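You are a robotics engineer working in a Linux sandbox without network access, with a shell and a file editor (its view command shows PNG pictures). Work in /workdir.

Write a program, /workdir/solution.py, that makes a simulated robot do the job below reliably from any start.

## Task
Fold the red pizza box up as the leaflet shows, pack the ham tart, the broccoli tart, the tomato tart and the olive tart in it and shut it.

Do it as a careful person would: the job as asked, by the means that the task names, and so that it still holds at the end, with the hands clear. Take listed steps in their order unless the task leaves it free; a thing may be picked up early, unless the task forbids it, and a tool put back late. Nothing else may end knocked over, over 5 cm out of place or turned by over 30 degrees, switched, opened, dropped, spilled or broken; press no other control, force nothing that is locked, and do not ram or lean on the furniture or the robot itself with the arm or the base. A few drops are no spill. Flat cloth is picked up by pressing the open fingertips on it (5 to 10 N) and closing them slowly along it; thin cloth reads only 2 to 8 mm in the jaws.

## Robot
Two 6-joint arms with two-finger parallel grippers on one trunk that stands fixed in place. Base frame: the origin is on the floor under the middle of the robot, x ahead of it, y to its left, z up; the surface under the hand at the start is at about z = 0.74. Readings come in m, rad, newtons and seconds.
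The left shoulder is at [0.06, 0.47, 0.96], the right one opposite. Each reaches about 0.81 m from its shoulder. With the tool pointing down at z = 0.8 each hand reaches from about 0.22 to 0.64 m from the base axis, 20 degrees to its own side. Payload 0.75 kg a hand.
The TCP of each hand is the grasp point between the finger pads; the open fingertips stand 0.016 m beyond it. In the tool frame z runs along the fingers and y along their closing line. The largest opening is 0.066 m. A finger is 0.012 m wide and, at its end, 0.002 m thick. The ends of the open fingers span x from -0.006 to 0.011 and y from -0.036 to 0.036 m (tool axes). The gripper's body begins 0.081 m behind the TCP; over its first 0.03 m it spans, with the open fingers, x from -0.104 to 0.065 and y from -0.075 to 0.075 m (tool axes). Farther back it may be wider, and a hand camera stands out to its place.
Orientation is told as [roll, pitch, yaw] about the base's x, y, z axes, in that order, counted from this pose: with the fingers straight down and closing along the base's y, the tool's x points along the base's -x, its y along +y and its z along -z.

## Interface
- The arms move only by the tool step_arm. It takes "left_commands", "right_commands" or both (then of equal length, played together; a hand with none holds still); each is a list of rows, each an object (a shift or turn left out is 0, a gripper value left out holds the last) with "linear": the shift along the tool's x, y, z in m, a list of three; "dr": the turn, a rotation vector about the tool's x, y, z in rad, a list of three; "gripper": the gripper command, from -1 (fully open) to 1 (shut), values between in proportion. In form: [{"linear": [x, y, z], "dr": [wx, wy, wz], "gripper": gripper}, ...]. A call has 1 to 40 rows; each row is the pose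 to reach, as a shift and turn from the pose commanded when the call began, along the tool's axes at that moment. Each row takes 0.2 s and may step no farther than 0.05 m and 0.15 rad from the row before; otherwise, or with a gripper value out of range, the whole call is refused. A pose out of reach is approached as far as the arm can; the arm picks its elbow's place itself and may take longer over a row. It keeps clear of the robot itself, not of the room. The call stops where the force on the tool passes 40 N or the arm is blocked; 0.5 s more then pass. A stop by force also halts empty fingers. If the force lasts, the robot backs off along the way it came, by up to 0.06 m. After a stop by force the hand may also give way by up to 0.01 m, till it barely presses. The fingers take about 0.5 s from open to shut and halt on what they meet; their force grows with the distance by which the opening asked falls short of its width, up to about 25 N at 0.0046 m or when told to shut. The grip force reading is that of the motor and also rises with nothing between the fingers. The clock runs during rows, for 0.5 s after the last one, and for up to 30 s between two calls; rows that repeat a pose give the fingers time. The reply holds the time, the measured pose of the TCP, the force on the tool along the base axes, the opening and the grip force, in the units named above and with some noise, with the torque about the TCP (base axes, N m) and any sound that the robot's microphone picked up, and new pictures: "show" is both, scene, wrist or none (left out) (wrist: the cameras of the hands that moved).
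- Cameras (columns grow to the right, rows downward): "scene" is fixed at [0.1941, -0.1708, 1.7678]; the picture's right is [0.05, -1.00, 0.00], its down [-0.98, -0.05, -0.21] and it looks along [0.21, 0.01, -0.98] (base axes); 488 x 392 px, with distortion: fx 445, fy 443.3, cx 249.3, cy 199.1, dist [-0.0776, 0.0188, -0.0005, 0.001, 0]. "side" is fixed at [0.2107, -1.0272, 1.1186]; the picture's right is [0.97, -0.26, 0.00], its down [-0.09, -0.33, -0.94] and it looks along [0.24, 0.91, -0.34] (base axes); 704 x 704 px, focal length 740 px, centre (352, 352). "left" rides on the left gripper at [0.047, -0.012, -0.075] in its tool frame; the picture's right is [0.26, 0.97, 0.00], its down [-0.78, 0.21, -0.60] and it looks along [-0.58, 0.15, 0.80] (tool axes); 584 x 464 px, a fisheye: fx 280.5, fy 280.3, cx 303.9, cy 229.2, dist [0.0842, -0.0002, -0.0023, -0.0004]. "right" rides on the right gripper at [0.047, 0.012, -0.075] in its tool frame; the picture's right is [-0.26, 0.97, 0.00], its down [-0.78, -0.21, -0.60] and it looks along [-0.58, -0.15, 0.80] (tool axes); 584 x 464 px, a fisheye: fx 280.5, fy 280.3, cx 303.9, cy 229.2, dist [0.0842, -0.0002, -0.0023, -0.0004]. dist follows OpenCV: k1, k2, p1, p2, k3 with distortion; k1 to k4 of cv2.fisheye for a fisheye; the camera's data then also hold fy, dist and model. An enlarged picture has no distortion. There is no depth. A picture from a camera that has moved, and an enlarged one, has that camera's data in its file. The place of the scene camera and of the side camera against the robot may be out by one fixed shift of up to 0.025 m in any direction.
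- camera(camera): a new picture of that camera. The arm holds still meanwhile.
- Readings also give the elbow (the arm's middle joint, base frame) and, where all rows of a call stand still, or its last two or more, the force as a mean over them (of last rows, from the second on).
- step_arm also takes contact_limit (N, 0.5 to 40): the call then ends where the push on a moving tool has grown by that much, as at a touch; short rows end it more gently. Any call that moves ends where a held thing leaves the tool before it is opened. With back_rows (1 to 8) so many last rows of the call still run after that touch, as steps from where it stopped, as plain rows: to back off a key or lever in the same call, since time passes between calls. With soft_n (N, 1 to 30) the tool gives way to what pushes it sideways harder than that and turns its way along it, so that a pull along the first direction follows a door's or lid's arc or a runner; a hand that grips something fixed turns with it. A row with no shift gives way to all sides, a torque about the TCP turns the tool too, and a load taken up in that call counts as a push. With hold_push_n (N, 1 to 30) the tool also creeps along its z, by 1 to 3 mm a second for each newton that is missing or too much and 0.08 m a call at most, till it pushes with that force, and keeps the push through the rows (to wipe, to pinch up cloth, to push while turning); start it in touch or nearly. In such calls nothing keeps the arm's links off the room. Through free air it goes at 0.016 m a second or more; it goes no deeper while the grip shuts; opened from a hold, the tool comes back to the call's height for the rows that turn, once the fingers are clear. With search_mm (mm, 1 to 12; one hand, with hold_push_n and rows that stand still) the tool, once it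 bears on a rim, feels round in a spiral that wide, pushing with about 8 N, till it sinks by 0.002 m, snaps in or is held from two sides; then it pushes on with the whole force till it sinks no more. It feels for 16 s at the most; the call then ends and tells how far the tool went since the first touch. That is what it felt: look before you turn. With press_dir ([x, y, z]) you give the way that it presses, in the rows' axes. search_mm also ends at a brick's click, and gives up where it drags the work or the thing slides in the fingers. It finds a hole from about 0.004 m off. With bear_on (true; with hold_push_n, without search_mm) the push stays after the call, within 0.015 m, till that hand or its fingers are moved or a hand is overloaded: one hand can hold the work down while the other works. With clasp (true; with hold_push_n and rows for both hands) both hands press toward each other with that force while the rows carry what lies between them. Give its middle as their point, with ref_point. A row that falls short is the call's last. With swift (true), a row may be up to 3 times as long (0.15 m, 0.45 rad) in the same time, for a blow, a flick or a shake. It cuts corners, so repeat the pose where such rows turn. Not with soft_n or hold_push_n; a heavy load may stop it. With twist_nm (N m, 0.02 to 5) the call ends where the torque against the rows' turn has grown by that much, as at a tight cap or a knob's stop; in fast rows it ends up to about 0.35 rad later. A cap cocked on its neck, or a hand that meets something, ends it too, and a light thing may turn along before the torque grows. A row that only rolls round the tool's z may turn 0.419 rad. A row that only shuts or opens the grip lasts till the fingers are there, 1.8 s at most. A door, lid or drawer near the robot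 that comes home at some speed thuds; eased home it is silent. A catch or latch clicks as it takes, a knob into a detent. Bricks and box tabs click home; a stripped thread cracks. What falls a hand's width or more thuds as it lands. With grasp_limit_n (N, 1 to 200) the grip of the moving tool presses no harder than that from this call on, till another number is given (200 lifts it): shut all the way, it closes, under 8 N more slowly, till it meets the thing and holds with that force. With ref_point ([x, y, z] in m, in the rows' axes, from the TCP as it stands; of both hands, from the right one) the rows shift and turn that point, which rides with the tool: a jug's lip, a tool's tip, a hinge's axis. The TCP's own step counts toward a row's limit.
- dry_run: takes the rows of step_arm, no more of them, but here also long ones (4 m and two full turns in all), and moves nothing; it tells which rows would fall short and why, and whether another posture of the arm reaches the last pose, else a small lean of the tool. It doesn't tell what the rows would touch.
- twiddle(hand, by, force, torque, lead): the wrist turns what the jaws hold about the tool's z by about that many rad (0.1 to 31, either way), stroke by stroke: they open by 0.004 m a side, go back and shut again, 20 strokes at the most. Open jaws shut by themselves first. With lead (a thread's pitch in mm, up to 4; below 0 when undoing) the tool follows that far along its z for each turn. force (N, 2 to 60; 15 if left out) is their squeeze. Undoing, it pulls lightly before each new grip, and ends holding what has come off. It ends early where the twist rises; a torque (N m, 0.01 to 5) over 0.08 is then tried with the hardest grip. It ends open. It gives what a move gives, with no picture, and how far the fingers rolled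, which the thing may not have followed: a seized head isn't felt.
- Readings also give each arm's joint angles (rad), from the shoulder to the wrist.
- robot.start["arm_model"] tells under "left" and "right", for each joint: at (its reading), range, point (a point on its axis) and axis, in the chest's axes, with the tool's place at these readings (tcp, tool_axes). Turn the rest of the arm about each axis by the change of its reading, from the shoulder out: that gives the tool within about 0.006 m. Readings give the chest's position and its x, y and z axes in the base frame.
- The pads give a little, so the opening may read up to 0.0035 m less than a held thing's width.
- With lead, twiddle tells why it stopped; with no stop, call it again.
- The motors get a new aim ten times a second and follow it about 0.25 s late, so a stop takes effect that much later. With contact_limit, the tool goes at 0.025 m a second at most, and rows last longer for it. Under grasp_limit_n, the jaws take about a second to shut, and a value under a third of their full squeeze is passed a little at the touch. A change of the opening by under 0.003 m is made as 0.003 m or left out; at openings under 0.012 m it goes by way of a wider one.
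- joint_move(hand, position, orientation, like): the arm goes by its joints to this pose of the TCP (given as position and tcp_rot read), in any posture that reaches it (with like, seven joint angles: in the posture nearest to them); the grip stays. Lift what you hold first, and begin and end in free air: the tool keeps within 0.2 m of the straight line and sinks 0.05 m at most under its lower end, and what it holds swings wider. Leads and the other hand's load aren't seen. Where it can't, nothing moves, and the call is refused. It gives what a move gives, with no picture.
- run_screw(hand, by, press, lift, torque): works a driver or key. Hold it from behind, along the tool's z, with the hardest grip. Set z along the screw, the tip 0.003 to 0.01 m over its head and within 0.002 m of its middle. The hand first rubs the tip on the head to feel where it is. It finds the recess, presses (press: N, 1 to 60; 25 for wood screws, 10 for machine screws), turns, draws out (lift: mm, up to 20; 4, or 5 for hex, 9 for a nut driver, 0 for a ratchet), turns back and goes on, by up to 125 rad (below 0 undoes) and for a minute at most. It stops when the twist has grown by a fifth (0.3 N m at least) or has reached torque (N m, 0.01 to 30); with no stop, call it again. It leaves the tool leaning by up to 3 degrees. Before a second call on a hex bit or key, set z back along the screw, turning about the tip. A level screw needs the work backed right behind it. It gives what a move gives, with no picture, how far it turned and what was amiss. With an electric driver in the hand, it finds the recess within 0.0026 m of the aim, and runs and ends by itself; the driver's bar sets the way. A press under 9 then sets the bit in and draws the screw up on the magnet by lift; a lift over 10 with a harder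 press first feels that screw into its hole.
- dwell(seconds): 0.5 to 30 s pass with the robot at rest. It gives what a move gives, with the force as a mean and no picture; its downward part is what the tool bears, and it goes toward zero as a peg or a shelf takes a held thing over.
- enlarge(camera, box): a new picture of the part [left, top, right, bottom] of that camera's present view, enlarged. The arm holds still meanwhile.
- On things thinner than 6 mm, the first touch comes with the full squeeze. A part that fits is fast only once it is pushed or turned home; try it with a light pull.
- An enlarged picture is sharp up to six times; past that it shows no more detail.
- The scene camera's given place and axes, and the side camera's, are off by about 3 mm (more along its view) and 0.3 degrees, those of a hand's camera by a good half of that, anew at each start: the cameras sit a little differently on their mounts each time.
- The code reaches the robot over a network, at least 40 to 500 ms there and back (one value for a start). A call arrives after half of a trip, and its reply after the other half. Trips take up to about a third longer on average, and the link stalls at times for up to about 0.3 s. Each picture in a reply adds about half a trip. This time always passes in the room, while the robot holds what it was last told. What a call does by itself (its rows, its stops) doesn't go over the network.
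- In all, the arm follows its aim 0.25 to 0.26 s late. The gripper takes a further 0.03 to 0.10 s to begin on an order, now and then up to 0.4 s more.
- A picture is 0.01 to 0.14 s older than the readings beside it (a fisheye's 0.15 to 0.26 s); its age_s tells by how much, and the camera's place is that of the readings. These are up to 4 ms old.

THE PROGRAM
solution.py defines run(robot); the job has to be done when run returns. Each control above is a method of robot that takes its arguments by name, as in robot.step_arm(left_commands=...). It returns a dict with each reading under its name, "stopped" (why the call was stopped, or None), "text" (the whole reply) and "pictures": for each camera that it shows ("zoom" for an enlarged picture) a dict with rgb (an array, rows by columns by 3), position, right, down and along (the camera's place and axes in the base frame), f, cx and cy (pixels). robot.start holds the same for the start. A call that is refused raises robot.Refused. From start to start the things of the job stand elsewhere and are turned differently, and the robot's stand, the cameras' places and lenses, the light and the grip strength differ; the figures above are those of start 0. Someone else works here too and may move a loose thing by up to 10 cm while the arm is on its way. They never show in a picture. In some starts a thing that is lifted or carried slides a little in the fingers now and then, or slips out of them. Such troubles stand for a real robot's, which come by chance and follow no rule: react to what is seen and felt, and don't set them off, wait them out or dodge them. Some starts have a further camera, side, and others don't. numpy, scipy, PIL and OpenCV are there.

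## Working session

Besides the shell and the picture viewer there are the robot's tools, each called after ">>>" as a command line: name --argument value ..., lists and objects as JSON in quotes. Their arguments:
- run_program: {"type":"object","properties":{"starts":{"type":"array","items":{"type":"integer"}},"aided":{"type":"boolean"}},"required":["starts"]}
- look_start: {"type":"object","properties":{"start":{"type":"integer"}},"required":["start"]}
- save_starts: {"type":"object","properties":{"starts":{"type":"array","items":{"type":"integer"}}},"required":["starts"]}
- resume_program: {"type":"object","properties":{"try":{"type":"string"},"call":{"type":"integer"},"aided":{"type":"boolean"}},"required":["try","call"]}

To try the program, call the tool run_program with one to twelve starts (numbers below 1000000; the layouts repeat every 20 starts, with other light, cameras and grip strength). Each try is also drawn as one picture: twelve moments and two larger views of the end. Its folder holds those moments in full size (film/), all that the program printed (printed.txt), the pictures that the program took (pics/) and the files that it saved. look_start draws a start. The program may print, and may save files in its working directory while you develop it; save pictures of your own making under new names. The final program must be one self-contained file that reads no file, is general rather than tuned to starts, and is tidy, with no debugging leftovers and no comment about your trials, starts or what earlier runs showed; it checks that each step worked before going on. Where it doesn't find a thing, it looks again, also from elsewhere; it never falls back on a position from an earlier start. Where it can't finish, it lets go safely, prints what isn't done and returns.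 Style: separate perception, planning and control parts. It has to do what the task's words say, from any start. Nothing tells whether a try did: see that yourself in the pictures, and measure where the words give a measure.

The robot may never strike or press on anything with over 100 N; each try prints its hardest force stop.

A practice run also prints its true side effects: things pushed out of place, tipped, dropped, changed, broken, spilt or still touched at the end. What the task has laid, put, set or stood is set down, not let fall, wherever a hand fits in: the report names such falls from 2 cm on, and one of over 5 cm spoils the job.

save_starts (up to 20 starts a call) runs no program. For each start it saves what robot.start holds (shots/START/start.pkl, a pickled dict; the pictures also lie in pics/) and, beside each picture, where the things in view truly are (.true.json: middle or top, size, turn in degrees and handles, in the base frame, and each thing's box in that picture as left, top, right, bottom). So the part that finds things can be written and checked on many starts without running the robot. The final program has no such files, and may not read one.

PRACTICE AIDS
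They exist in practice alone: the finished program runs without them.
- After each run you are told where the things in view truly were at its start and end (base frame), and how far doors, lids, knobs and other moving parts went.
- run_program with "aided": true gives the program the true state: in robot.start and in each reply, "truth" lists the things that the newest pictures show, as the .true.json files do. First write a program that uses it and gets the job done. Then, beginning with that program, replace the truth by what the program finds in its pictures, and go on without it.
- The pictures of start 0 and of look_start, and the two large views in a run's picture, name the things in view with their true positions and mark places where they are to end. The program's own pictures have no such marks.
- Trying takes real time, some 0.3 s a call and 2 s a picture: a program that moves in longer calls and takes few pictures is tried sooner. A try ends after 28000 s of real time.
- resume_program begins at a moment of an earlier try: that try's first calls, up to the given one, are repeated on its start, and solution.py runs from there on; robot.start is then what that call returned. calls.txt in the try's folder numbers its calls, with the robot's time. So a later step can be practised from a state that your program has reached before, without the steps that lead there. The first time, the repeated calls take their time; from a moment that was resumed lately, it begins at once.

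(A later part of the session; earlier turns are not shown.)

```bash
cd /workdir && cat dev/a_geo.py dev/b_box.py dev/c_see.py
```

```text
from contextlib import contextmanager, suppress
from copy import copy
from dataclasses import dataclass, field, replace
from functools import cached_property, partial
from itertools import cycle

import cv2
import numpy as np
from scipy.ndimage import map_coordinates
from scipy.optimize import least_squares
from scipy.spatial.transform import Rotation

# ---------------------------------------------------------------------------
# Geometry
# ---------------------------------------------------------------------------

MM = 0.001
X, Y, Z = np.eye(3)
rad, deg = np.radians, np.degrees
TOOL_DOWN = np.diag([-1.0, 1.0, -1.0])
OPEN = 66 * MM


def vec(*values):
    return np.array(values, float)


def unit(v):
    return v / np.linalg.norm(v)


def rot(rotvec):
    return Rotation.from_rotvec(rotvec).as_matrix()


def rotvec(matrix):
    return Rotation.from_matrix(matrix).as_rotvec()


def rot_x(a):
    c, s = np.cos(a), np.sin(a)
    return np.array([[1, 0, 0], [0, c, -s], [0, s, c]])


def rot_y(a):
    c, s = np.cos(a), np.sin(a)
    return np.array([[c, 0, s], [0, 1, 0], [-s, 0, c]])


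def rot_z(a):
    c, s = np.cos(a), np.sin(a)
    return np.array([[c, -s, 0], [s, c, 0], [0, 0, 1]])


def wrap(angle):
    return (angle + np.pi) % (2 * np.pi) - np.pi


def tool_axes(along, closing):
    """Tool orientation with the fingers along one direction, closing along another."""
    z = unit(along)
    y = unit(closing - z * (closing @ z))
    return np.stack([np.cross(y, z), y, z], axis=1)


class Failure(Exception):
    """A step of the job could not be done."""


class Blocked(Failure):
    """A hand met something where the way should have been free."""


@dataclass
class Way:
    """A true tool pose, with the opening asked and the force and torque to exert there."""

    p: np.ndarray
    R: np.ndarray
    width: float = OPEN
    force: np.ndarray = field(default_factory=lambda: np.zeros(3))
    torque: np.ndarray = field(default_factory=lambda: np.zeros(3))

    def toward(self, other, t):
        def mix(a, b):
            return a + (b - a) * t

        R = self.R @ rot(rotvec(self.R.T @ other.R) * t)
        return Way(mix(self.p, other.p), R, mix(self.width, other.width),
                   mix(self.force, other.force), mix(self.torque, other.torque))

    def shifted(self, by, **changes):
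        return replace(self, p=self.p + by, **changes)

    def eased(self, share):
        return replace(self, force=self.force * share, torque=self.torque * share)


class Kinematics:
    """Joint angles to tool pose and back, for one arm."""

    UPPER, OFFSET, FORE, HAND, SPAN = 0.3, 0.06, 0.3, 0.2, 0.603
    LOW = vec(-3.054, -1.815, 0.035, -3.054, -1.8326, -3.054)
    HIGH = vec(3.054, 1.2217, 3.1067, 3.054, 2.199, 3.054)
    FLANGE = np.array([[0, 0, 1], [0, 1, 0], [-1, 0, 0.0]])

    def __init__(self, side):
        left = side == "left"
        self.shoulder = vec(0.06, 0.47 if left else -0.47, 0.96)
        self.sign = vec(-1, 1, 1, -1, 1, -1) if left else np.ones(6)

    def chain(self, q):
        """Tool position and axes, then each joint's axis and a point on it."""
        q = q * self.sign
        waist = rot_z(q[0])
        upper = waist @ rot_y(q[1])
        fore = upper @ rot_y(q[2] - np.pi / 2)
        rolled = fore @ rot_x(q[3])
        hand = rolled @ rot_y(q[4]) @ rot_x(q[5])
        elbow = self.shoulder + upper @ vec(self.OFFSET, 0, self.UPPER)
        wrist = elbow + fore[:, 0] * self.FORE
        axes = np.array([Z, waist[:, 1], waist[:, 1], fore[:, 0], rolled[:, 1], hand[:, 0]])
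        points = np.array([self.shoulder, self.shoulder, elbow, wrist, wrist, wrist])
        return wrist + hand[:, 0] * self.HAND, hand @ self.FLANGE, axes * self.sign[:, None], points

    def forward(self, q):
        return self.chain(q)[:2]

    def inverse(self, p, R):
        """Joint angles with the elbow up and the wrist bent down, or None if too far."""
        w = p - R[:, 2] * self.HAND - self.shoulder
        reach, span = np.hypot(w[0], w[1]), np.linalg.norm(w)
        a, b = np.hypot(self.OFFSET, self.UPPER), self.FORE
        if not 0.1 < span < a + b:
            return None
        bend = np.arctan2(self.OFFSET, self.UPPER)
        q0 = np.arctan2(w[1], w[0])
        q1 = np.arctan2(reach, w[2]) - np.arccos((a * a + span * span - b * b) / (2 * a * span)) - bend
        q2 = np.pi - np.arccos((a * a + b * b - span * span) / (2 * a * b)) + bend
        m = (rot_z(q0) @ rot_y(q1 + q2 - np.pi / 2)).T @ R @ self.FLANGE.T
        q3 = np.arctan2(m[1, 0], -m[2, 0])
        q4 = np.arccos(np.clip(m[0, 0], -1, 1))
        q5 = np.arctan2(m[0, 1], m[0, 2])
        return vec(q0, q1, q2, q3, q4, q5) * self.sign

    def overreach(self, p, R):
        """The level shift by which a pose lies beyond comfortable reach."""
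        w = p - R[:, 2] * self.HAND - self.shoulder
        reach = np.hypot(w[0], w[1])
        return vec(w[0], w[1], 0) * max(0.0, 1 - np.sqrt(self.SPAN ** 2 - w[2] ** 2) / reach)

    def margin(self, q):
        """How far (rad) a posture is from the joints' ends and from a straight wrist or elbow."""
        if q is None:
            return -1.0
        q = q * self.sign
        return min((q - self.LOW).min(), (self.HIGH - q).min(), q[4] - 0.2, q[2] - 0.35)


# ---------------------------------------------------------------------------
# The box: its die-cut shape, and where its panels are once creases are bent
# ---------------------------------------------------------------------------

TABLE = 0.74
CARD = 3 * MM


@dataclass
class Panel:
    """A panel of the flat blank: x toward the left side, y toward the front wall."""

    parent: str
    hinge: np.ndarray
    out: np.ndarray
    corners: np.ndarray

    @property
    def length(self):
        return ((self.corners - self.hinge) @ self.out).max()

    def depth(self, points):
        """How far points of the blank's plane lie inside the (convex) panel."""
        a = self.corners[:, :2]
        side = np.roll(a, -1, axis=0) - a
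        inward = np.stack([-side[:, 1], side[:, 0]], axis=1) / np.linalg.norm(side, axis=1)[:, None]
        return (points[:, :2] @ inward.T - (a * inward).sum(1)).min(1)


def die_cut():
    panels = {}

    def add(name, parent, hinge, out, corners):
        corners = np.array([(*c, 0) for c in corners]) * MM
        if np.cross(corners[1] - corners[0], corners[2] - corners[1])[2] < 0:
            corners = corners[::-1]
        panels[name] = Panel(parent, vec(*hinge, 0) * MM, vec(*out, 0), corners)

    def strip(name, parent, y0, x0, y1, x1):
        add(name, parent, (0, y0), (0, np.sign(y1 - y0)), [(x0, y0), (x1, y1), (-x1, y1), (-x0, y0)])

    strip("base", "", -91.6, 86.5, 91.6, 86.5)
    strip("front wall", "base", 91.6, 88, 144.7, 88)
    strip("wall top", "front wall", 144.7, 84, 151.5, 84)
    strip("inner wall", "wall top", 151.5, 84, 202.8, 80.8)
    strip("back wall", "base", -91.6, 87, -145, 87)
    strip("lid", "back wall", -145, 82, -317.5, 82)
    strip("flap", "lid", -317.5, 76, -361.5, 65.5)
    side = [(86.5, -88.3), (139.7, -88.3), (139.7, 88.3), (86.5, 88.3)]
    ear = [(90.4, 88.3), (137.7, 88.3), (137.7, 128.3), (127.9, 148.3), (90.4, 148.3)]
    wing = [(82, -151.6), (91, -153.5), (102.4, -161), (114.3, -177.4), (126.5, -200.6), (126.5, -293), (82, -310)]
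    for hand, sx in (("left", 1), ("right", -1)):
        add(f"{hand} side", "base", (sx * 86.5, 0), (sx, 0), [(sx * x, y) for x, y in side])
        add(f"{hand} wing", "lid", (sx * 82, -246), (sx, 0), [(sx * x, y) for x, y in wing])
        for end, sy in (("front", 1), ("back", -1)):
            add(f"{hand} {end} ear", f"{hand} side", (sx * 114, sy * 88.3), (0, sy),
                [(sx * x, sy * y) for x, y in ear])
    return panels


PANELS = die_cut()
NAMES = list(PANELS)
TAB_SPAN, SLOT_SPAN = (32 * MM, 65 * MM), (83.1 * MM, 87.7 * MM)


def panel_edges(step=4 * MM):
    """Points along the panels' edges, their outward normals, their panels' numbers and their kinds."""
    rows = []

    def add(name, a, b):
        length = np.linalg.norm(b - a)
        normal = np.cross((b - a) / length, Z)
        for s in np.arange(3 * MM, length - 2.5 * MM, step):
            point = a + (b - a) * s / length
            tab = name == "inner wall" and normal[1] > 0.9 and \
                TAB_SPAN[0] - 3 * MM < abs(point[0]) < TAB_SPAN[1] + 3 * MM
            beyond = (point + normal * 0.5 * MM)[None]
            joined = any(other != name and p.depth(beyond)[0] > 0 for other, p in PANELS.items())
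            kind = CUT if not joined else OWN_CREASE if normal @ PANELS[name].out < -0.9 else NEXT_CREASE
            if not tab:
                rows.append((point, normal, NAMES.index(name), kind))

    for name, panel in PANELS.items():
        for a, b in zip(panel.corners, np.roll(panel.corners, -1, axis=0)):
            add(name, a, b)
    for low, high in (TAB_SPAN, (-TAB_SPAN[1], -TAB_SPAN[0])):
        add("base", vec(high, SLOT_SPAN[0], 0), vec(low, SLOT_SPAN[0], 0))
        add("base", vec(low, SLOT_SPAN[1], 0), vec(high, SLOT_SPAN[1], 0))
    return [np.array(column) for column in zip(*rows)]


CUT, OWN_CREASE, NEXT_CREASE = range(3)
EDGE_POINTS, EDGE_NORMALS, EDGE_PANELS, EDGE_KINDS = panel_edges()
FINE_OUTLINES = [np.concatenate([np.linspace(a, b, 1 + int(np.linalg.norm(b - a) / (12 * MM)), endpoint=False)
                                 for a, b in zip(panel.corners, np.roll(panel.corners, -1, axis=0))])
                 for panel in PANELS.values()]


def carried_by(name):
    """The panel and all that hang on it."""
    return [name] + [n for child, p in PANELS.items() if p.parent == name for n in carried_by(child)]


@dataclass
class Box:
    """Where the middle of the base lies (on its underside), and each crease's angle."""

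    p: np.ndarray
    heading: float
    angles: dict = field(default_factory=lambda: dict.fromkeys(NAMES[1:], 0.0))

    @property
    def R(self):
        return rot_z(self.heading)

    def at(self, x, y, z=0.0):
        return self.p + self.R @ vec(x, y, z)

    def bent(self, **angles):
        return replace(self, angles={**self.angles, **angles})

    def frames(self):
        """For each panel, the shift and turn that take it from the flat blank to its place."""
        frames = {"base": (self.p + Z * CARD / 2, self.R)}
        for name in NAMES[1:]:
            panel = PANELS[name]
            p, R = frames[panel.parent]
            a = self.angles[name]
            bent = R @ (rot_x(a * panel.out[1]) if panel.out[1] else rot_y(-a * panel.out[0]))
            frames[name] = (p + (R - bent) @ panel.hinge, bent)
        return [np.array(column) for column in zip(*frames.values())]

    def place(self, points, panels):
        """World positions of points of the flat blank that lie on the numbered panels."""
        p, R = self.frames()
        return p[panels] + np.einsum("nij,nj->ni", R[panels], points)

    def point(self, name, x, y, z=0.0):
        return self.place(vec(x, y, z)[None], [NAMES.index(name)])[0]

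    def outlines(self):
        return [p + panel.corners @ R.T for p, R, panel in zip(*self.frames(), PANELS.values())]

    def hides(self, eye, points, panels):
        """Which points are hidden from the eye by another panel."""
        hidden = np.zeros(len(points), bool)
        for number, (p, R, panel) in enumerate(zip(*self.frames(), PANELS.values())):
            start, ends = (eye - p) @ R, (points - p) @ R
            behind = (ends[:, 2] * np.sign(start[2]) < -MM) & (panels != number)
            t = start[2] / np.where(behind, start[2] - ends[:, 2], 1.0)
            hidden |= behind & (panel.depth(start + (ends - start) * t[:, None]) > -2.5 * MM)
        return hidden


# ---------------------------------------------------------------------------
# Perception
# ---------------------------------------------------------------------------


class View:
    """A picture, the camera's lens and pose, and how red each pixel is."""

    FINGER = np.array([(x, y, z) for z, xs, ys in ((19, (-7, 10), (-2, 4)), (-62, (-26, 25), (5, 44)))
                       for x in xs for y in ys]) * MM

    def __init__(self, picture):
        self.lens, self.rgb = picture, np.asarray(picture["rgb"])
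        self.p = np.array(picture["position"], float)
        u, _, vt = np.linalg.svd(np.stack([picture[k] for k in ("right", "down", "along")], axis=1))
        self.R = u @ vt
        self.pivot = self.p
        self.log = np.log(cv2.GaussianBlur(self.rgb.astype(np.float32), (0, 0), 0.7) + 8)
        self.red = self.log @ np.float32([1, -2, 1])
        self.yellow = self.log @ np.float32([0, 1, -1])
        self.clear = np.ones(self.red.shape, np.uint8)

    def mask_hand(self, p, R, width):
        """Leave out the fingers of the hand that carries the camera, and the lens's dark rim."""
        rows, columns = np.indices(self.clear.shape)
        self.clear[np.hypot(columns - self.lens["cx"], rows - self.lens["cy"]) > 1.15 * self.lens["f"]] = 0
        t = np.linspace(0, 1, 9)[:, None, None, None]
        for sign in (1, -1):
            corners = (self.FINGER + Y * width / 2) * (1, sign, 1)
            chords = (corners[:, None] * t + corners * (1 - t)).reshape(-1, 3)
            hull = cv2.convexHull(self.project(p + chords @ R.T).astype(np.int32))
            cv2.fillConvexPoly(self.clear, hull, 0)

    @cached_property
    def card(self):
        """1 where a pixel is the card's red, -1 where it isn't, 0 where that can't be told."""
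        return np.float32(np.clip((self.red - 0.3) / 0.2, -1, 1) * self.clear)

    @cached_property
    def groove(self):
        """Above 0 along thin lines that are less red than both their sides."""
        depth = cv2.morphologyEx(self.red, cv2.MORPH_BLACKHAT, cv2.getStructuringElement(cv2.MORPH_ELLIPSE, (13, 13)))
        return np.float32(np.clip((depth - 0.2) / 0.2, -0.6, 1.5) * self.clear)

    def pixels(self, local):
        lens, x, y, z = self.lens, local[..., 0], local[..., 1], local[..., 2]
        if lens.get("model") == "fisheye":
            r = np.hypot(x, y) + 1e-12
            t = np.arctan2(r, z)
            scale = t * np.polyval([*lens["dist"][::-1], 1], np.minimum(t, 1.5) ** 2) / r
            x, y = x * scale, y * scale
        else:
            z = np.maximum(z, 1e-3)
            x, y = x / z, y / z
            if lens.get("dist") is not None:
                k1, k2, p1, p2, k3 = lens["dist"]
                r2 = np.minimum(x * x + y * y, 1.5)
                scale = 1 + r2 * (k1 + r2 * (k2 + r2 * k3))
                x, y = (x * scale + 2 * p1 * x * y + p2 * (r2 + 2 * x * x),
                        y * scale + 2 * p2 * x * y + p1 * (r2 + 2 * y * y))
        return np.stack([lens["f"] * x + lens["cx"], lens.get("fy", lens["f"]) * y + lens["cy"]], axis=-1)

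    def project(self, points):
        return self.pixels((points - self.p) @ self.R)

    def sample(self, image, pixels, outside=0.0):
        return map_coordinates(image, [pixels[..., 1], pixels[..., 0]], order=1, cval=outside, output=float)
< truncated lines 381-440 >
...::-1] * (1, -1) / np.linalg.norm(along, axis=1)[:, None]
    across = ((view.project(box.place(flat + out * MM, panels)) - pixels) * normals).sum(1)
    normals *= np.sign(across)[:, None]
    plain = view.sees(pixels) & ~box.hides(view.p, points, panels) & (np.abs(facing) > 0.07)
    cut_shows = (kinds == CUT) & ((sight * out).sum(1) * CARD * view.lens["f"] / distance ** 2 > 1)
    skyline = view.sample(silhouette(view, box), pixels + 1.5 * normals) < 0.5
    return Edges(flat, panels, pixels, normals, valleys)[plain & (valleys | cut_shows | skyline)]


def edge_steps(view, edges, reach):
    """How sharply the red falls off, or the shading changes, at each half pixel within reach of the edges."""
    offsets = np.arange(-reach - 2.5, reach + 2.51, 0.5)
    lines = edges.lines(offsets)

    def both_sides(image):
        values = np.where(view.sees(lines), view.sample(image, lines), np.nan)
        smooth = (values[:, :-2] + values[:, 1:-1] + values[:, 2:]) / 3
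        return smooth[:, :-6], smooth[:, 6:]

    inside, beyond = both_sides(view.red)
    shading = 3 * np.abs(np.subtract(*both_sides(view.log[..., 1]))) * (beyond > 0.3)
    steps = np.where(edges.valleys[:, None], shading, inside - beyond) * (inside > 0.3)
    return offsets[4:-4], np.nan_to_num(steps)


def measured_edges(view, edges, reach):
    """Those expected edges that show within reach, moved to where they do."""
    offsets, steps = edge_steps(view, edges, reach)
    rows = np.arange(len(edges))
    peak = (steps[:, 1:-1] >= steps[:, :-2]) & (steps[:, 1:-1] > steps[:, 2:])
    nearness = 1 - 0.4 * np.abs(offsets[1:-1]) / reach
    best = (np.minimum(steps[:, 1:-1], 0.6) * peak * nearness).argmax(1) + 1
    before, top, after = (steps[rows, best + k] for k in (-1, 0, 1))
    shift = offsets[best] + 0.25 * (before - after) / np.minimum(before - 2 * top + after, -1e-6)
    found = (top > 0.2) & peak[rows, best - 1]
    return sharpened(view, edges.moved(shift)[found])


def sharpened(view, edges):
    """Red bleeds into shadows, so move each edge to where the colour is halfway between its two sides."""
    lines = edges.lines(np.arange(-4, 2.6, 0.5))
    colours = np.stack([view.sample(view.rgb[..., k], lines) for k in range(3)], axis=-1)
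    colours -= colours[:, -2:].mean(1, keepdims=True)
    inside = colours[:, :2].mean(1, keepdims=True)
    share = np.clip((colours * inside).sum(2) / ((inside ** 2).sum(2) + 1e-6), 0, 1)
    return edges.moved(share.sum(1) / 2 - 4.25)


def robust_solve(misfit, start, spread, scale, rounds=3):
    """Gauss-Newton on pixel misfits, heeding outliers little; each unknown is drawn toward 0."""
    x = start.copy()
    for _ in range(rounds):
        r = misfit(x)
        J = np.stack([(misfit(x + 1e-6 * e) - r) / 1e-6 for e in np.eye(len(x))], axis=1)
        weight = 0.25 / (1 + (r / scale) ** 2) ** 2
        information = J.T @ (J * weight[:, None]) + np.diag(spread ** -2.0)
        x -= np.linalg.solve(information, J.T @ (r * weight) + x / spread ** 2)
    return x, np.sqrt(np.diag(np.linalg.inv(information)))


@dataclass
class Sighting:
    """The box as fitted to a picture."""

    box: Box
    edges: Edges
    share: float
    doubt: dict


def fit_box(view, box, reaches, ranges=(), slack=1.0, names=NAMES):
    """Fit the box's place and its creases' angles to the edges in a picture.

    Creases with a range may turn freely, the others hardly. Slack scales how
    far the camera's height and lean are distrusted.
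    """
    creases = [name for name in NAMES[1:] if name in ranges or abs(box.angles[name]) > 0.01]
    spread = vec(0.03, 0.03, 1.5 * MM * slack, 0.2, rad(0.4) * slack, rad(0.4) * slack,
                 *(np.ptp(ranges[name]) / 3 if name in ranges else rad(1.5) for name in creases))

    def state(x):
        angles = {name: box.angles[name] + change for name, change in zip(creases, x[6:])}
        lean = rot_x(x[4]) @ rot_y(x[5])
        return (Box(box.p + x[:3], box.heading + x[3], {**box.angles, **angles}),
                view.pivot + lean @ (view.p - view.pivot), lean @ view.R)

    x, leaned = np.zeros(len(spread)), copy(view)
    for reach in reaches:
        fitted, leaned.p, leaned.R = state(x)
        expected = expected_edges(leaned, fitted, names)
        edges = measured_edges(view, expected, reach)
        x, doubt = robust_solve(lambda x: edges.misfit(view, *state(x)), x, spread, max(1.0, reach / 2))
    edges = edges[np.abs(edges.misfit(view, *state(x))) < 1.2]
    return Sighting(state(x)[0], edges, (~edges.valleys).sum() / max((~expected.valleys).sum(), 50),
                    {"place": np.hypot(*doubt[:2]), **dict(zip(creases, doubt[6:]))})


def likeness(view, box):
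    """How well the box's red faces, and the bare cut edges that run across them, explain a picture."""
    shifts, turns = (column[EDGE_PANELS] for column in box.frames())
    points = shifts + np.einsum("nij,nj->ni", turns, EDGE_POINTS)
    sight = view.p - points
    areas = np.einsum("ni,nij,nj->n", sight, turns, EDGE_NORMALS) / np.linalg.norm(sight, axis=1) ** 3
    shown = (areas > 0) & (EDGE_KINDS == CUT)
    shown[shown] = ~box.hides(view.p, points[shown], EDGE_PANELS[shown])
    mask, pixels = silhouette(view, box), view.project(points[shown])
    cuts = (areas[shown] * view.sample(mask, pixels) * view.sample(view.groove, pixels)).sum()
    return cv2.mean(view.card, mask)[0] * cv2.countNonZero(mask) + cuts * 8 * MM * CARD * view.lens["f"] ** 2


def scan_creases(view, box, ranges, usual):
    """Set one crease after another to the angle in its range that explains the picture best.

    Where a panel doesn't show, its crease goes to the usual angle. A crease is
    also tried with a later one turning the other way, which keeps that panel's slope.
    """
    def merit(trial):
        return likeness(view, trial) - 100 * sum(abs(trial.angles[name] - usual[name]) for name in ranges)

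    for name in sorted(ranges, key=NAMES.index):
        trials = [box.bent(**{name: angle}) for angle in np.arange(*ranges[name], rad(2))]
        for later in ranges.keys() & set(carried_by(name)[1:]):
            if PANELS[later].out @ PANELS[name].out > 0.5:
                slope = box.angles[name] + box.angles[later]
                trials += [box.bent(**{name: angle, later: slope - angle}) for angle in np.arange(*ranges[name], rad(2))
                           if ranges[later][0] < slope - angle < ranges[later][1]]
        box = max([box] + trials, key=merit)
    return box


def search_box(view, box, headings, radius):
    """The box moved to where, within radius of its place, its red shape fits the picture best."""
    cell, half = 4 * MM, 100
    count = int(radius / cell) + half
    dx, dy = np.meshgrid(*[np.arange(-count, count + 1) * cell] * 2)
    pixels = view.project(np.stack([box.p[0] + dx, box.p[1] + dy, np.full_like(dx, TABLE)], axis=-1))
    seen = view.sees(pixels)
    red = np.clip((view.sample(view.red - np.median(view.red), pixels) - 0.3) / 0.25, 0, 1) * seen
    inside, beside = np.float32(red - 0.35 * seen), np.float32(red)
    best = (-np.inf, box)
    for heading in headings:
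        shape = np.zeros((2 * half + 1, 2 * half + 1), np.float32)
        for outline in replace(box, heading=heading).outlines():
            rays = outline - view.p
            shadow = view.p + rays * ((TABLE - view.p[2]) / np.minimum(rays[:, 2:], -0.02))
            cv2.fillConvexPoly(shape, np.round((shadow - box.p)[:, :2] / cell + half).astype(np.int32), 1)
        rim = cv2.dilate(shape, np.ones((9, 9))) - shape
        score = cv2.matchTemplate(inside, shape, cv2.TM_CCORR) - 2 * cv2.matchTemplate(beside, rim, cv2.TM_CCORR)
        _, top, _, place = cv2.minMaxLoc(score)
        if top > best[0]:
            shift = (vec(*place, 0) - (count - half) * (X + Y)) * cell
            best = (top, replace(box, p=box.p + shift, heading=heading))
    return best[1]


def see_box(view, box, ranges):
    """Find the box again, near its last place or else farther off; the named creases may be anywhere in their ranges."""
    usual = {name: np.clip(box.angles[name], *span) for name, span in ranges.items()}
    last = replace(box.bent(**usual), p=vec(*box.p[:2], TABLE))
    middle = last.bent(**{name: np.mean(span) for name, span in ranges.items()})
    moved = {panel for name, span in ranges.items() if np.ptp(span) > rad(35) for panel in carried_by(name)}

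    def starts():
        shifted = fit_box(view, last, (20, 12, 6, 3), names=set(NAMES) - moved).box
        yield from (replace(shifted, angles=guess.angles) for guess in (last, middle))
        yield last
        for guess in (last, middle):
            found = search_box(view, guess, last.heading + rad(np.arange(-45, 46, 3)), 0.13)
            yield replace(fit_box(view, found, (12, 6, 3), names=set(NAMES) - moved).box, angles=guess.angles)

    sightings = []
    for guess in starts():
        for reaches in ((8, 5, 3), (3, 2)):
            seen = fit_box(view, scan_creases(view, guess, ranges, usual), reaches, ranges)
            guess = replace(seen.box, p=vec(*seen.box.p[:2], TABLE), angles=guess.angles)
            guess = guess.bent(**{name: np.clip(seen.box.angles[name], *span) for name, span in ranges.items()})
        sightings.append(seen)
        best = max(sightings, key=lambda seen: likeness(view, seen.box))
        if len(sightings) > 1 and best.share > 0.8:
            break
    return best


@dataclass
class Shot:
    """A wrist picture of the flat blank, for calibrating the arm that took it."""

    q: np.ndarray
    view: View
    edges: Edges


def calibrate(arm, shots, box, box_known):
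    """Find the arm's joint offsets and its camera's seat; returns the box and the misfit in pixels."""
    shift, place = (6 * MM, 1e-5) if box_known else (2 * MM, 0.03)
    spread = vec(*[0.05] * 6, *[shift] * 3, *[2 * MM] * 3, *[0.004] * 3, place, place, 3 * place)

    def apply(x):
        arm.offset, arm.shift, arm.seat = x[:6], x[6:9], x[9:15]
        return replace(box, p=box.p + vec(*x[15:17], 0), heading=box.heading + x[17])

    def misfit(x):
        moved = apply(x)
        return np.concatenate([s.edges.misfit(s.view, moved, *arm.camera(s.q)) for s in shots])

    x = np.zeros(len(spread))
    for scale in (40, 6, 2):
        x, _ = robust_solve(misfit, x, spread, scale)
    error = np.median(np.abs(misfit(x)))
    return apply(x), error


TART_RADIUS, TART_HEIGHT, SLATE = 27 * MM, 22 * MM, 8 * MM
TART_TOP = TABLE + TART_HEIGHT + SLATE / 2
# How red or green each topping is beside the filling, and how fully it covers the tart's middle.
TOPPINGS = {"ham": (1.5, 0.07), "broccoli": (-0.62, 0.14), "tomato": (0.9, 0.72), "olive": (0.05, 0.04)}


@dataclass
class Tart:
    """The middle of a tart's top, its topping, and how clearly it showed (0 to 1)."""

    top: np.ndarray
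    name: str
    clarity: float


def ring(count):
    angles = np.arange(count) * 2 * np.pi / count
    return np.stack([np.cos(angles), np.sin(angles), np.zeros(count)], axis=1)


def disc(radius, step):
    x, y = np.meshgrid(*[np.arange(-radius, radius + step / 2, step)] * 2)
    return np.stack([x, y, np.zeros_like(x)], axis=-1)[np.hypot(x, y) <= radius]


def yellow_discs(view):
    """Places within the arms' reach where a patch of a tart's size is yellower than all round it."""
    cell = 2 * MM
    x, y = np.meshgrid(np.arange(0.16, 0.76, cell), np.arange(-0.46, 0.44, cell))
    grid = np.stack([x, y, np.full_like(x, TART_TOP)], axis=-1)
    pixels = view.project(grid)
    yellow = cv2.GaussianBlur(view.sample(view.yellow, pixels), (0, 0), 1)
    inner, outer = (np.where(view.sees(pixels), image, np.nan) for image in (cv2.dilate(yellow, None), yellow))

    def at(image, offset):
        return np.roll(image, -np.round(offset[1::-1] / cell).astype(int), axis=(0, 1))

    score = np.mean([np.nan_to_num(np.clip(at(inner, 19 * MM * d) - at(outer, 33 * MM * d), -0.1, 0.2))
                     for d in ring(16)], axis=0)
    score = cv2.GaussianBlur(score, (0, 0), 2)
    return grid[(score == cv2.dilate(score, np.ones((31, 31)))) & (score > 0.08)]


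def tell_topping(view, top, R):
    """Name a tart's topping, and say how much it stands out from the yellow filling."""
    spots = disc(18 * MM, MM)
    pixels = view.project(top + spots @ R.T)
    colours = np.stack([view.sample(view.log[..., k], pixels) for k in range(3)], axis=1)
    golden = colours @ vec(1, 1, -1)
    colours -= np.median(colours[golden >= np.percentile(golden, 70)], axis=0)
    strength = np.linalg.norm(colours, axis=1)
    topping = colours[strength >= np.percentile(strength, 80)].mean(0)
    contrast = np.linalg.norm(topping) + 1e-9
    cover = np.percentile(strength[np.linalg.norm(spots, axis=1) < 10 * MM], 20)
    traits = vec(topping @ vec(1, -2, 1), cover) / contrast
    name = min(TOPPINGS, key=lambda name: np.linalg.norm((traits - TOPPINGS[name]) * (1, 3)))
    return name, contrast * view.sees(pixels).all()


def fit_tart(view, guess):
    """Fit a circle, which may lean, to the crust's rim."""
    def state(x):
        return vec(guess[0], guess[1], TART_TOP) + x[:3], rot_x(x[3]) @ rot_y(x[4])

    def misfit(x):
        top, R = state(x)
        hits = view.p + rays * ((top - view.p) @ R[:, 2] / (rays @ R[:, 2]))[:, None]
        return (np.linalg.norm(hits - top, axis=1) - TART_RADIUS) / MM

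    x, spokes = np.zeros(5), ring(60)
    for reach in (10, 6, 4):
        top, R = state(x)
        radii = TART_RADIUS + np.arange(-reach - 2, reach + 2.1, 0.5) * MM
        points = top + (spokes[:, None] * radii[:, None]) @ R.T
        pixels = view.project(points)
        yellow = np.where(view.sees(pixels), view.sample(view.yellow, pixels), np.nan)
        steps = np.nan_to_num(sum(yellow[:, k:k - 8] - yellow[:, k + 5:len(radii) + k - 3] for k in range(4)) / 4)
        found = steps.max(1) > 0.08
        rays = points[np.arange(len(spokes)), steps.argmax(1) + 4][found] - view.p
        x, _ = robust_solve(misfit, x, vec(0.02, 0.02, 3 * MM, 0.15, 0.15), reach / 2.5)
    top, R = state(x)
    name, contrast = tell_topping(view, top, R)
    return Tart(top, name, (np.abs(misfit(x)) < 2).sum() / len(spokes) * min(1.0, contrast / 0.25))


def see_tarts(view):
    """The tarts that a picture shows from near by and from above, the clearest first."""
    tarts = [fit_tart(view, guess) for guess in yellow_discs(view)
             if np.linalg.norm(view.p - guess) < 0.45 and unit(view.p - guess)[2] > 0.5]
    return sorted((tart for tart in tarts if tart.clarity > 0.5), key=lambda tart: -tart.clarity)


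def bareness(view, spot):
    """How much the colour varies round a spot of the table: little where nothing lies and no edge runs."""
    pixels = view.project(spot + disc(48 * MM, 4 * MM))
    if not view.sees(pixels).all():
        return np.inf
    return np.ptp(np.percentile(view.sample(view.yellow, pixels), (3, 97))) + view.sample(view.red, pixels).max()
```

```bash
cd /workdir && sed -n 60,128p dev/c_see.py
```

```text
                        y * scale + 2 * p2 * x * y + p1 * (r2 + 2 * y * y))
        return np.stack([lens["f"] * x + lens["cx"], lens.get("fy", lens["f"]) * y + lens["cy"]], axis=-1)

    def project(self, points):
        return self.pixels((points - self.p) @ self.R)

    def sample(self, image, pixels, outside=0.0):
        return map_coordinates(image, [pixels[..., 1], pixels[..., 0]], order=1, cval=outside, output=float)

    def sees(self, pixels):
        return self.sample(self.clear, pixels) > 0.99


@dataclass
class Edges:
    """Points on the box's edges, with where and which way round they show in a picture.

    A valley is the inside of a crease: there only the shading changes, not the colour.
    """

    points: np.ndarray
    panels: np.ndarray
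    pixels: np.ndarray
    normals: np.ndarray
    valleys: np.ndarray

    def __getitem__(self, which):
        return Edges(*(column[which] for column in vars(self).values()))

    def __len__(self):
        return len(self.points)

    def moved(self, shifts):
        return replace(self, pixels=self.pixels + self.normals * shifts[:, None])

    def lines(self, offsets):
        """For each point, the pixels at these distances across the edge."""
        return self.pixels[:, None] + self.normals[:, None] * offsets[:, None]

    def misfit(self, view, box, p, R):
        """Distance in pixels from each edge as seen to the box as a camera at p, R would see it."""
        local = (box.place(self.points, self.panels) - p) @ R
        return ((view.pixels(local) - self.pixels) * self.normals).sum(1)


def silhouette(view, box):
    """The pixels that the box's red faces would cover."""
    mask = np.zeros(view.red.shape, np.uint8)
    for p, R, outline in zip(*box.frames(), FINE_OUTLINES):
        face = outline + Z * np.copysign(CARD / 2, (view.p - p) @ R[:, 2])
        cv2.fillPoly(mask, [np.round(16 * view.project(p + face @ R.T)).astype(np.int32)], 1, shift=4)
    return mask


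def expected_edges(view, box, names=NAMES):
    """The rims of the red faces that are in plain sight and stand out from what is beyond them."""
    chosen = np.isin(EDGE_PANELS, [NAMES.index(name) for name in names])
    flat, out, panels, kinds = (column[chosen] for column in (EDGE_POINTS, EDGE_NORMALS, EDGE_PANELS, EDGE_KINDS))
    sight = np.einsum("ni,nij->nj", view.p - box.place(flat, panels), box.frames()[1][panels])
    distance = np.linalg.norm(sight, axis=1)
    facing = sight[:, 2] / distance
    bends = vec(0, *box.angles.values())[panels]
    valleys = (kinds == OWN_CREASE) & (facing > 0.2) & (bends > rad(6))
    flat = flat + CARD / 2 * (np.outer(np.sign(facing), Z) - out * (valleys * np.tan(bends / 2))[:, None])
    points = box.place(flat, panels)
    pixels = view.project(points)
    along = view.project(box.place(flat + np.cross(Z, out) * MM, panels)) - pixels
    normals = along[:, ::-1] * (1, -1) / np.linalg.norm(along, axis=1)[:, None]
    across = ((view.project(box.place(flat + out * MM, panels)) - pixels) * normals).sum(1)
```

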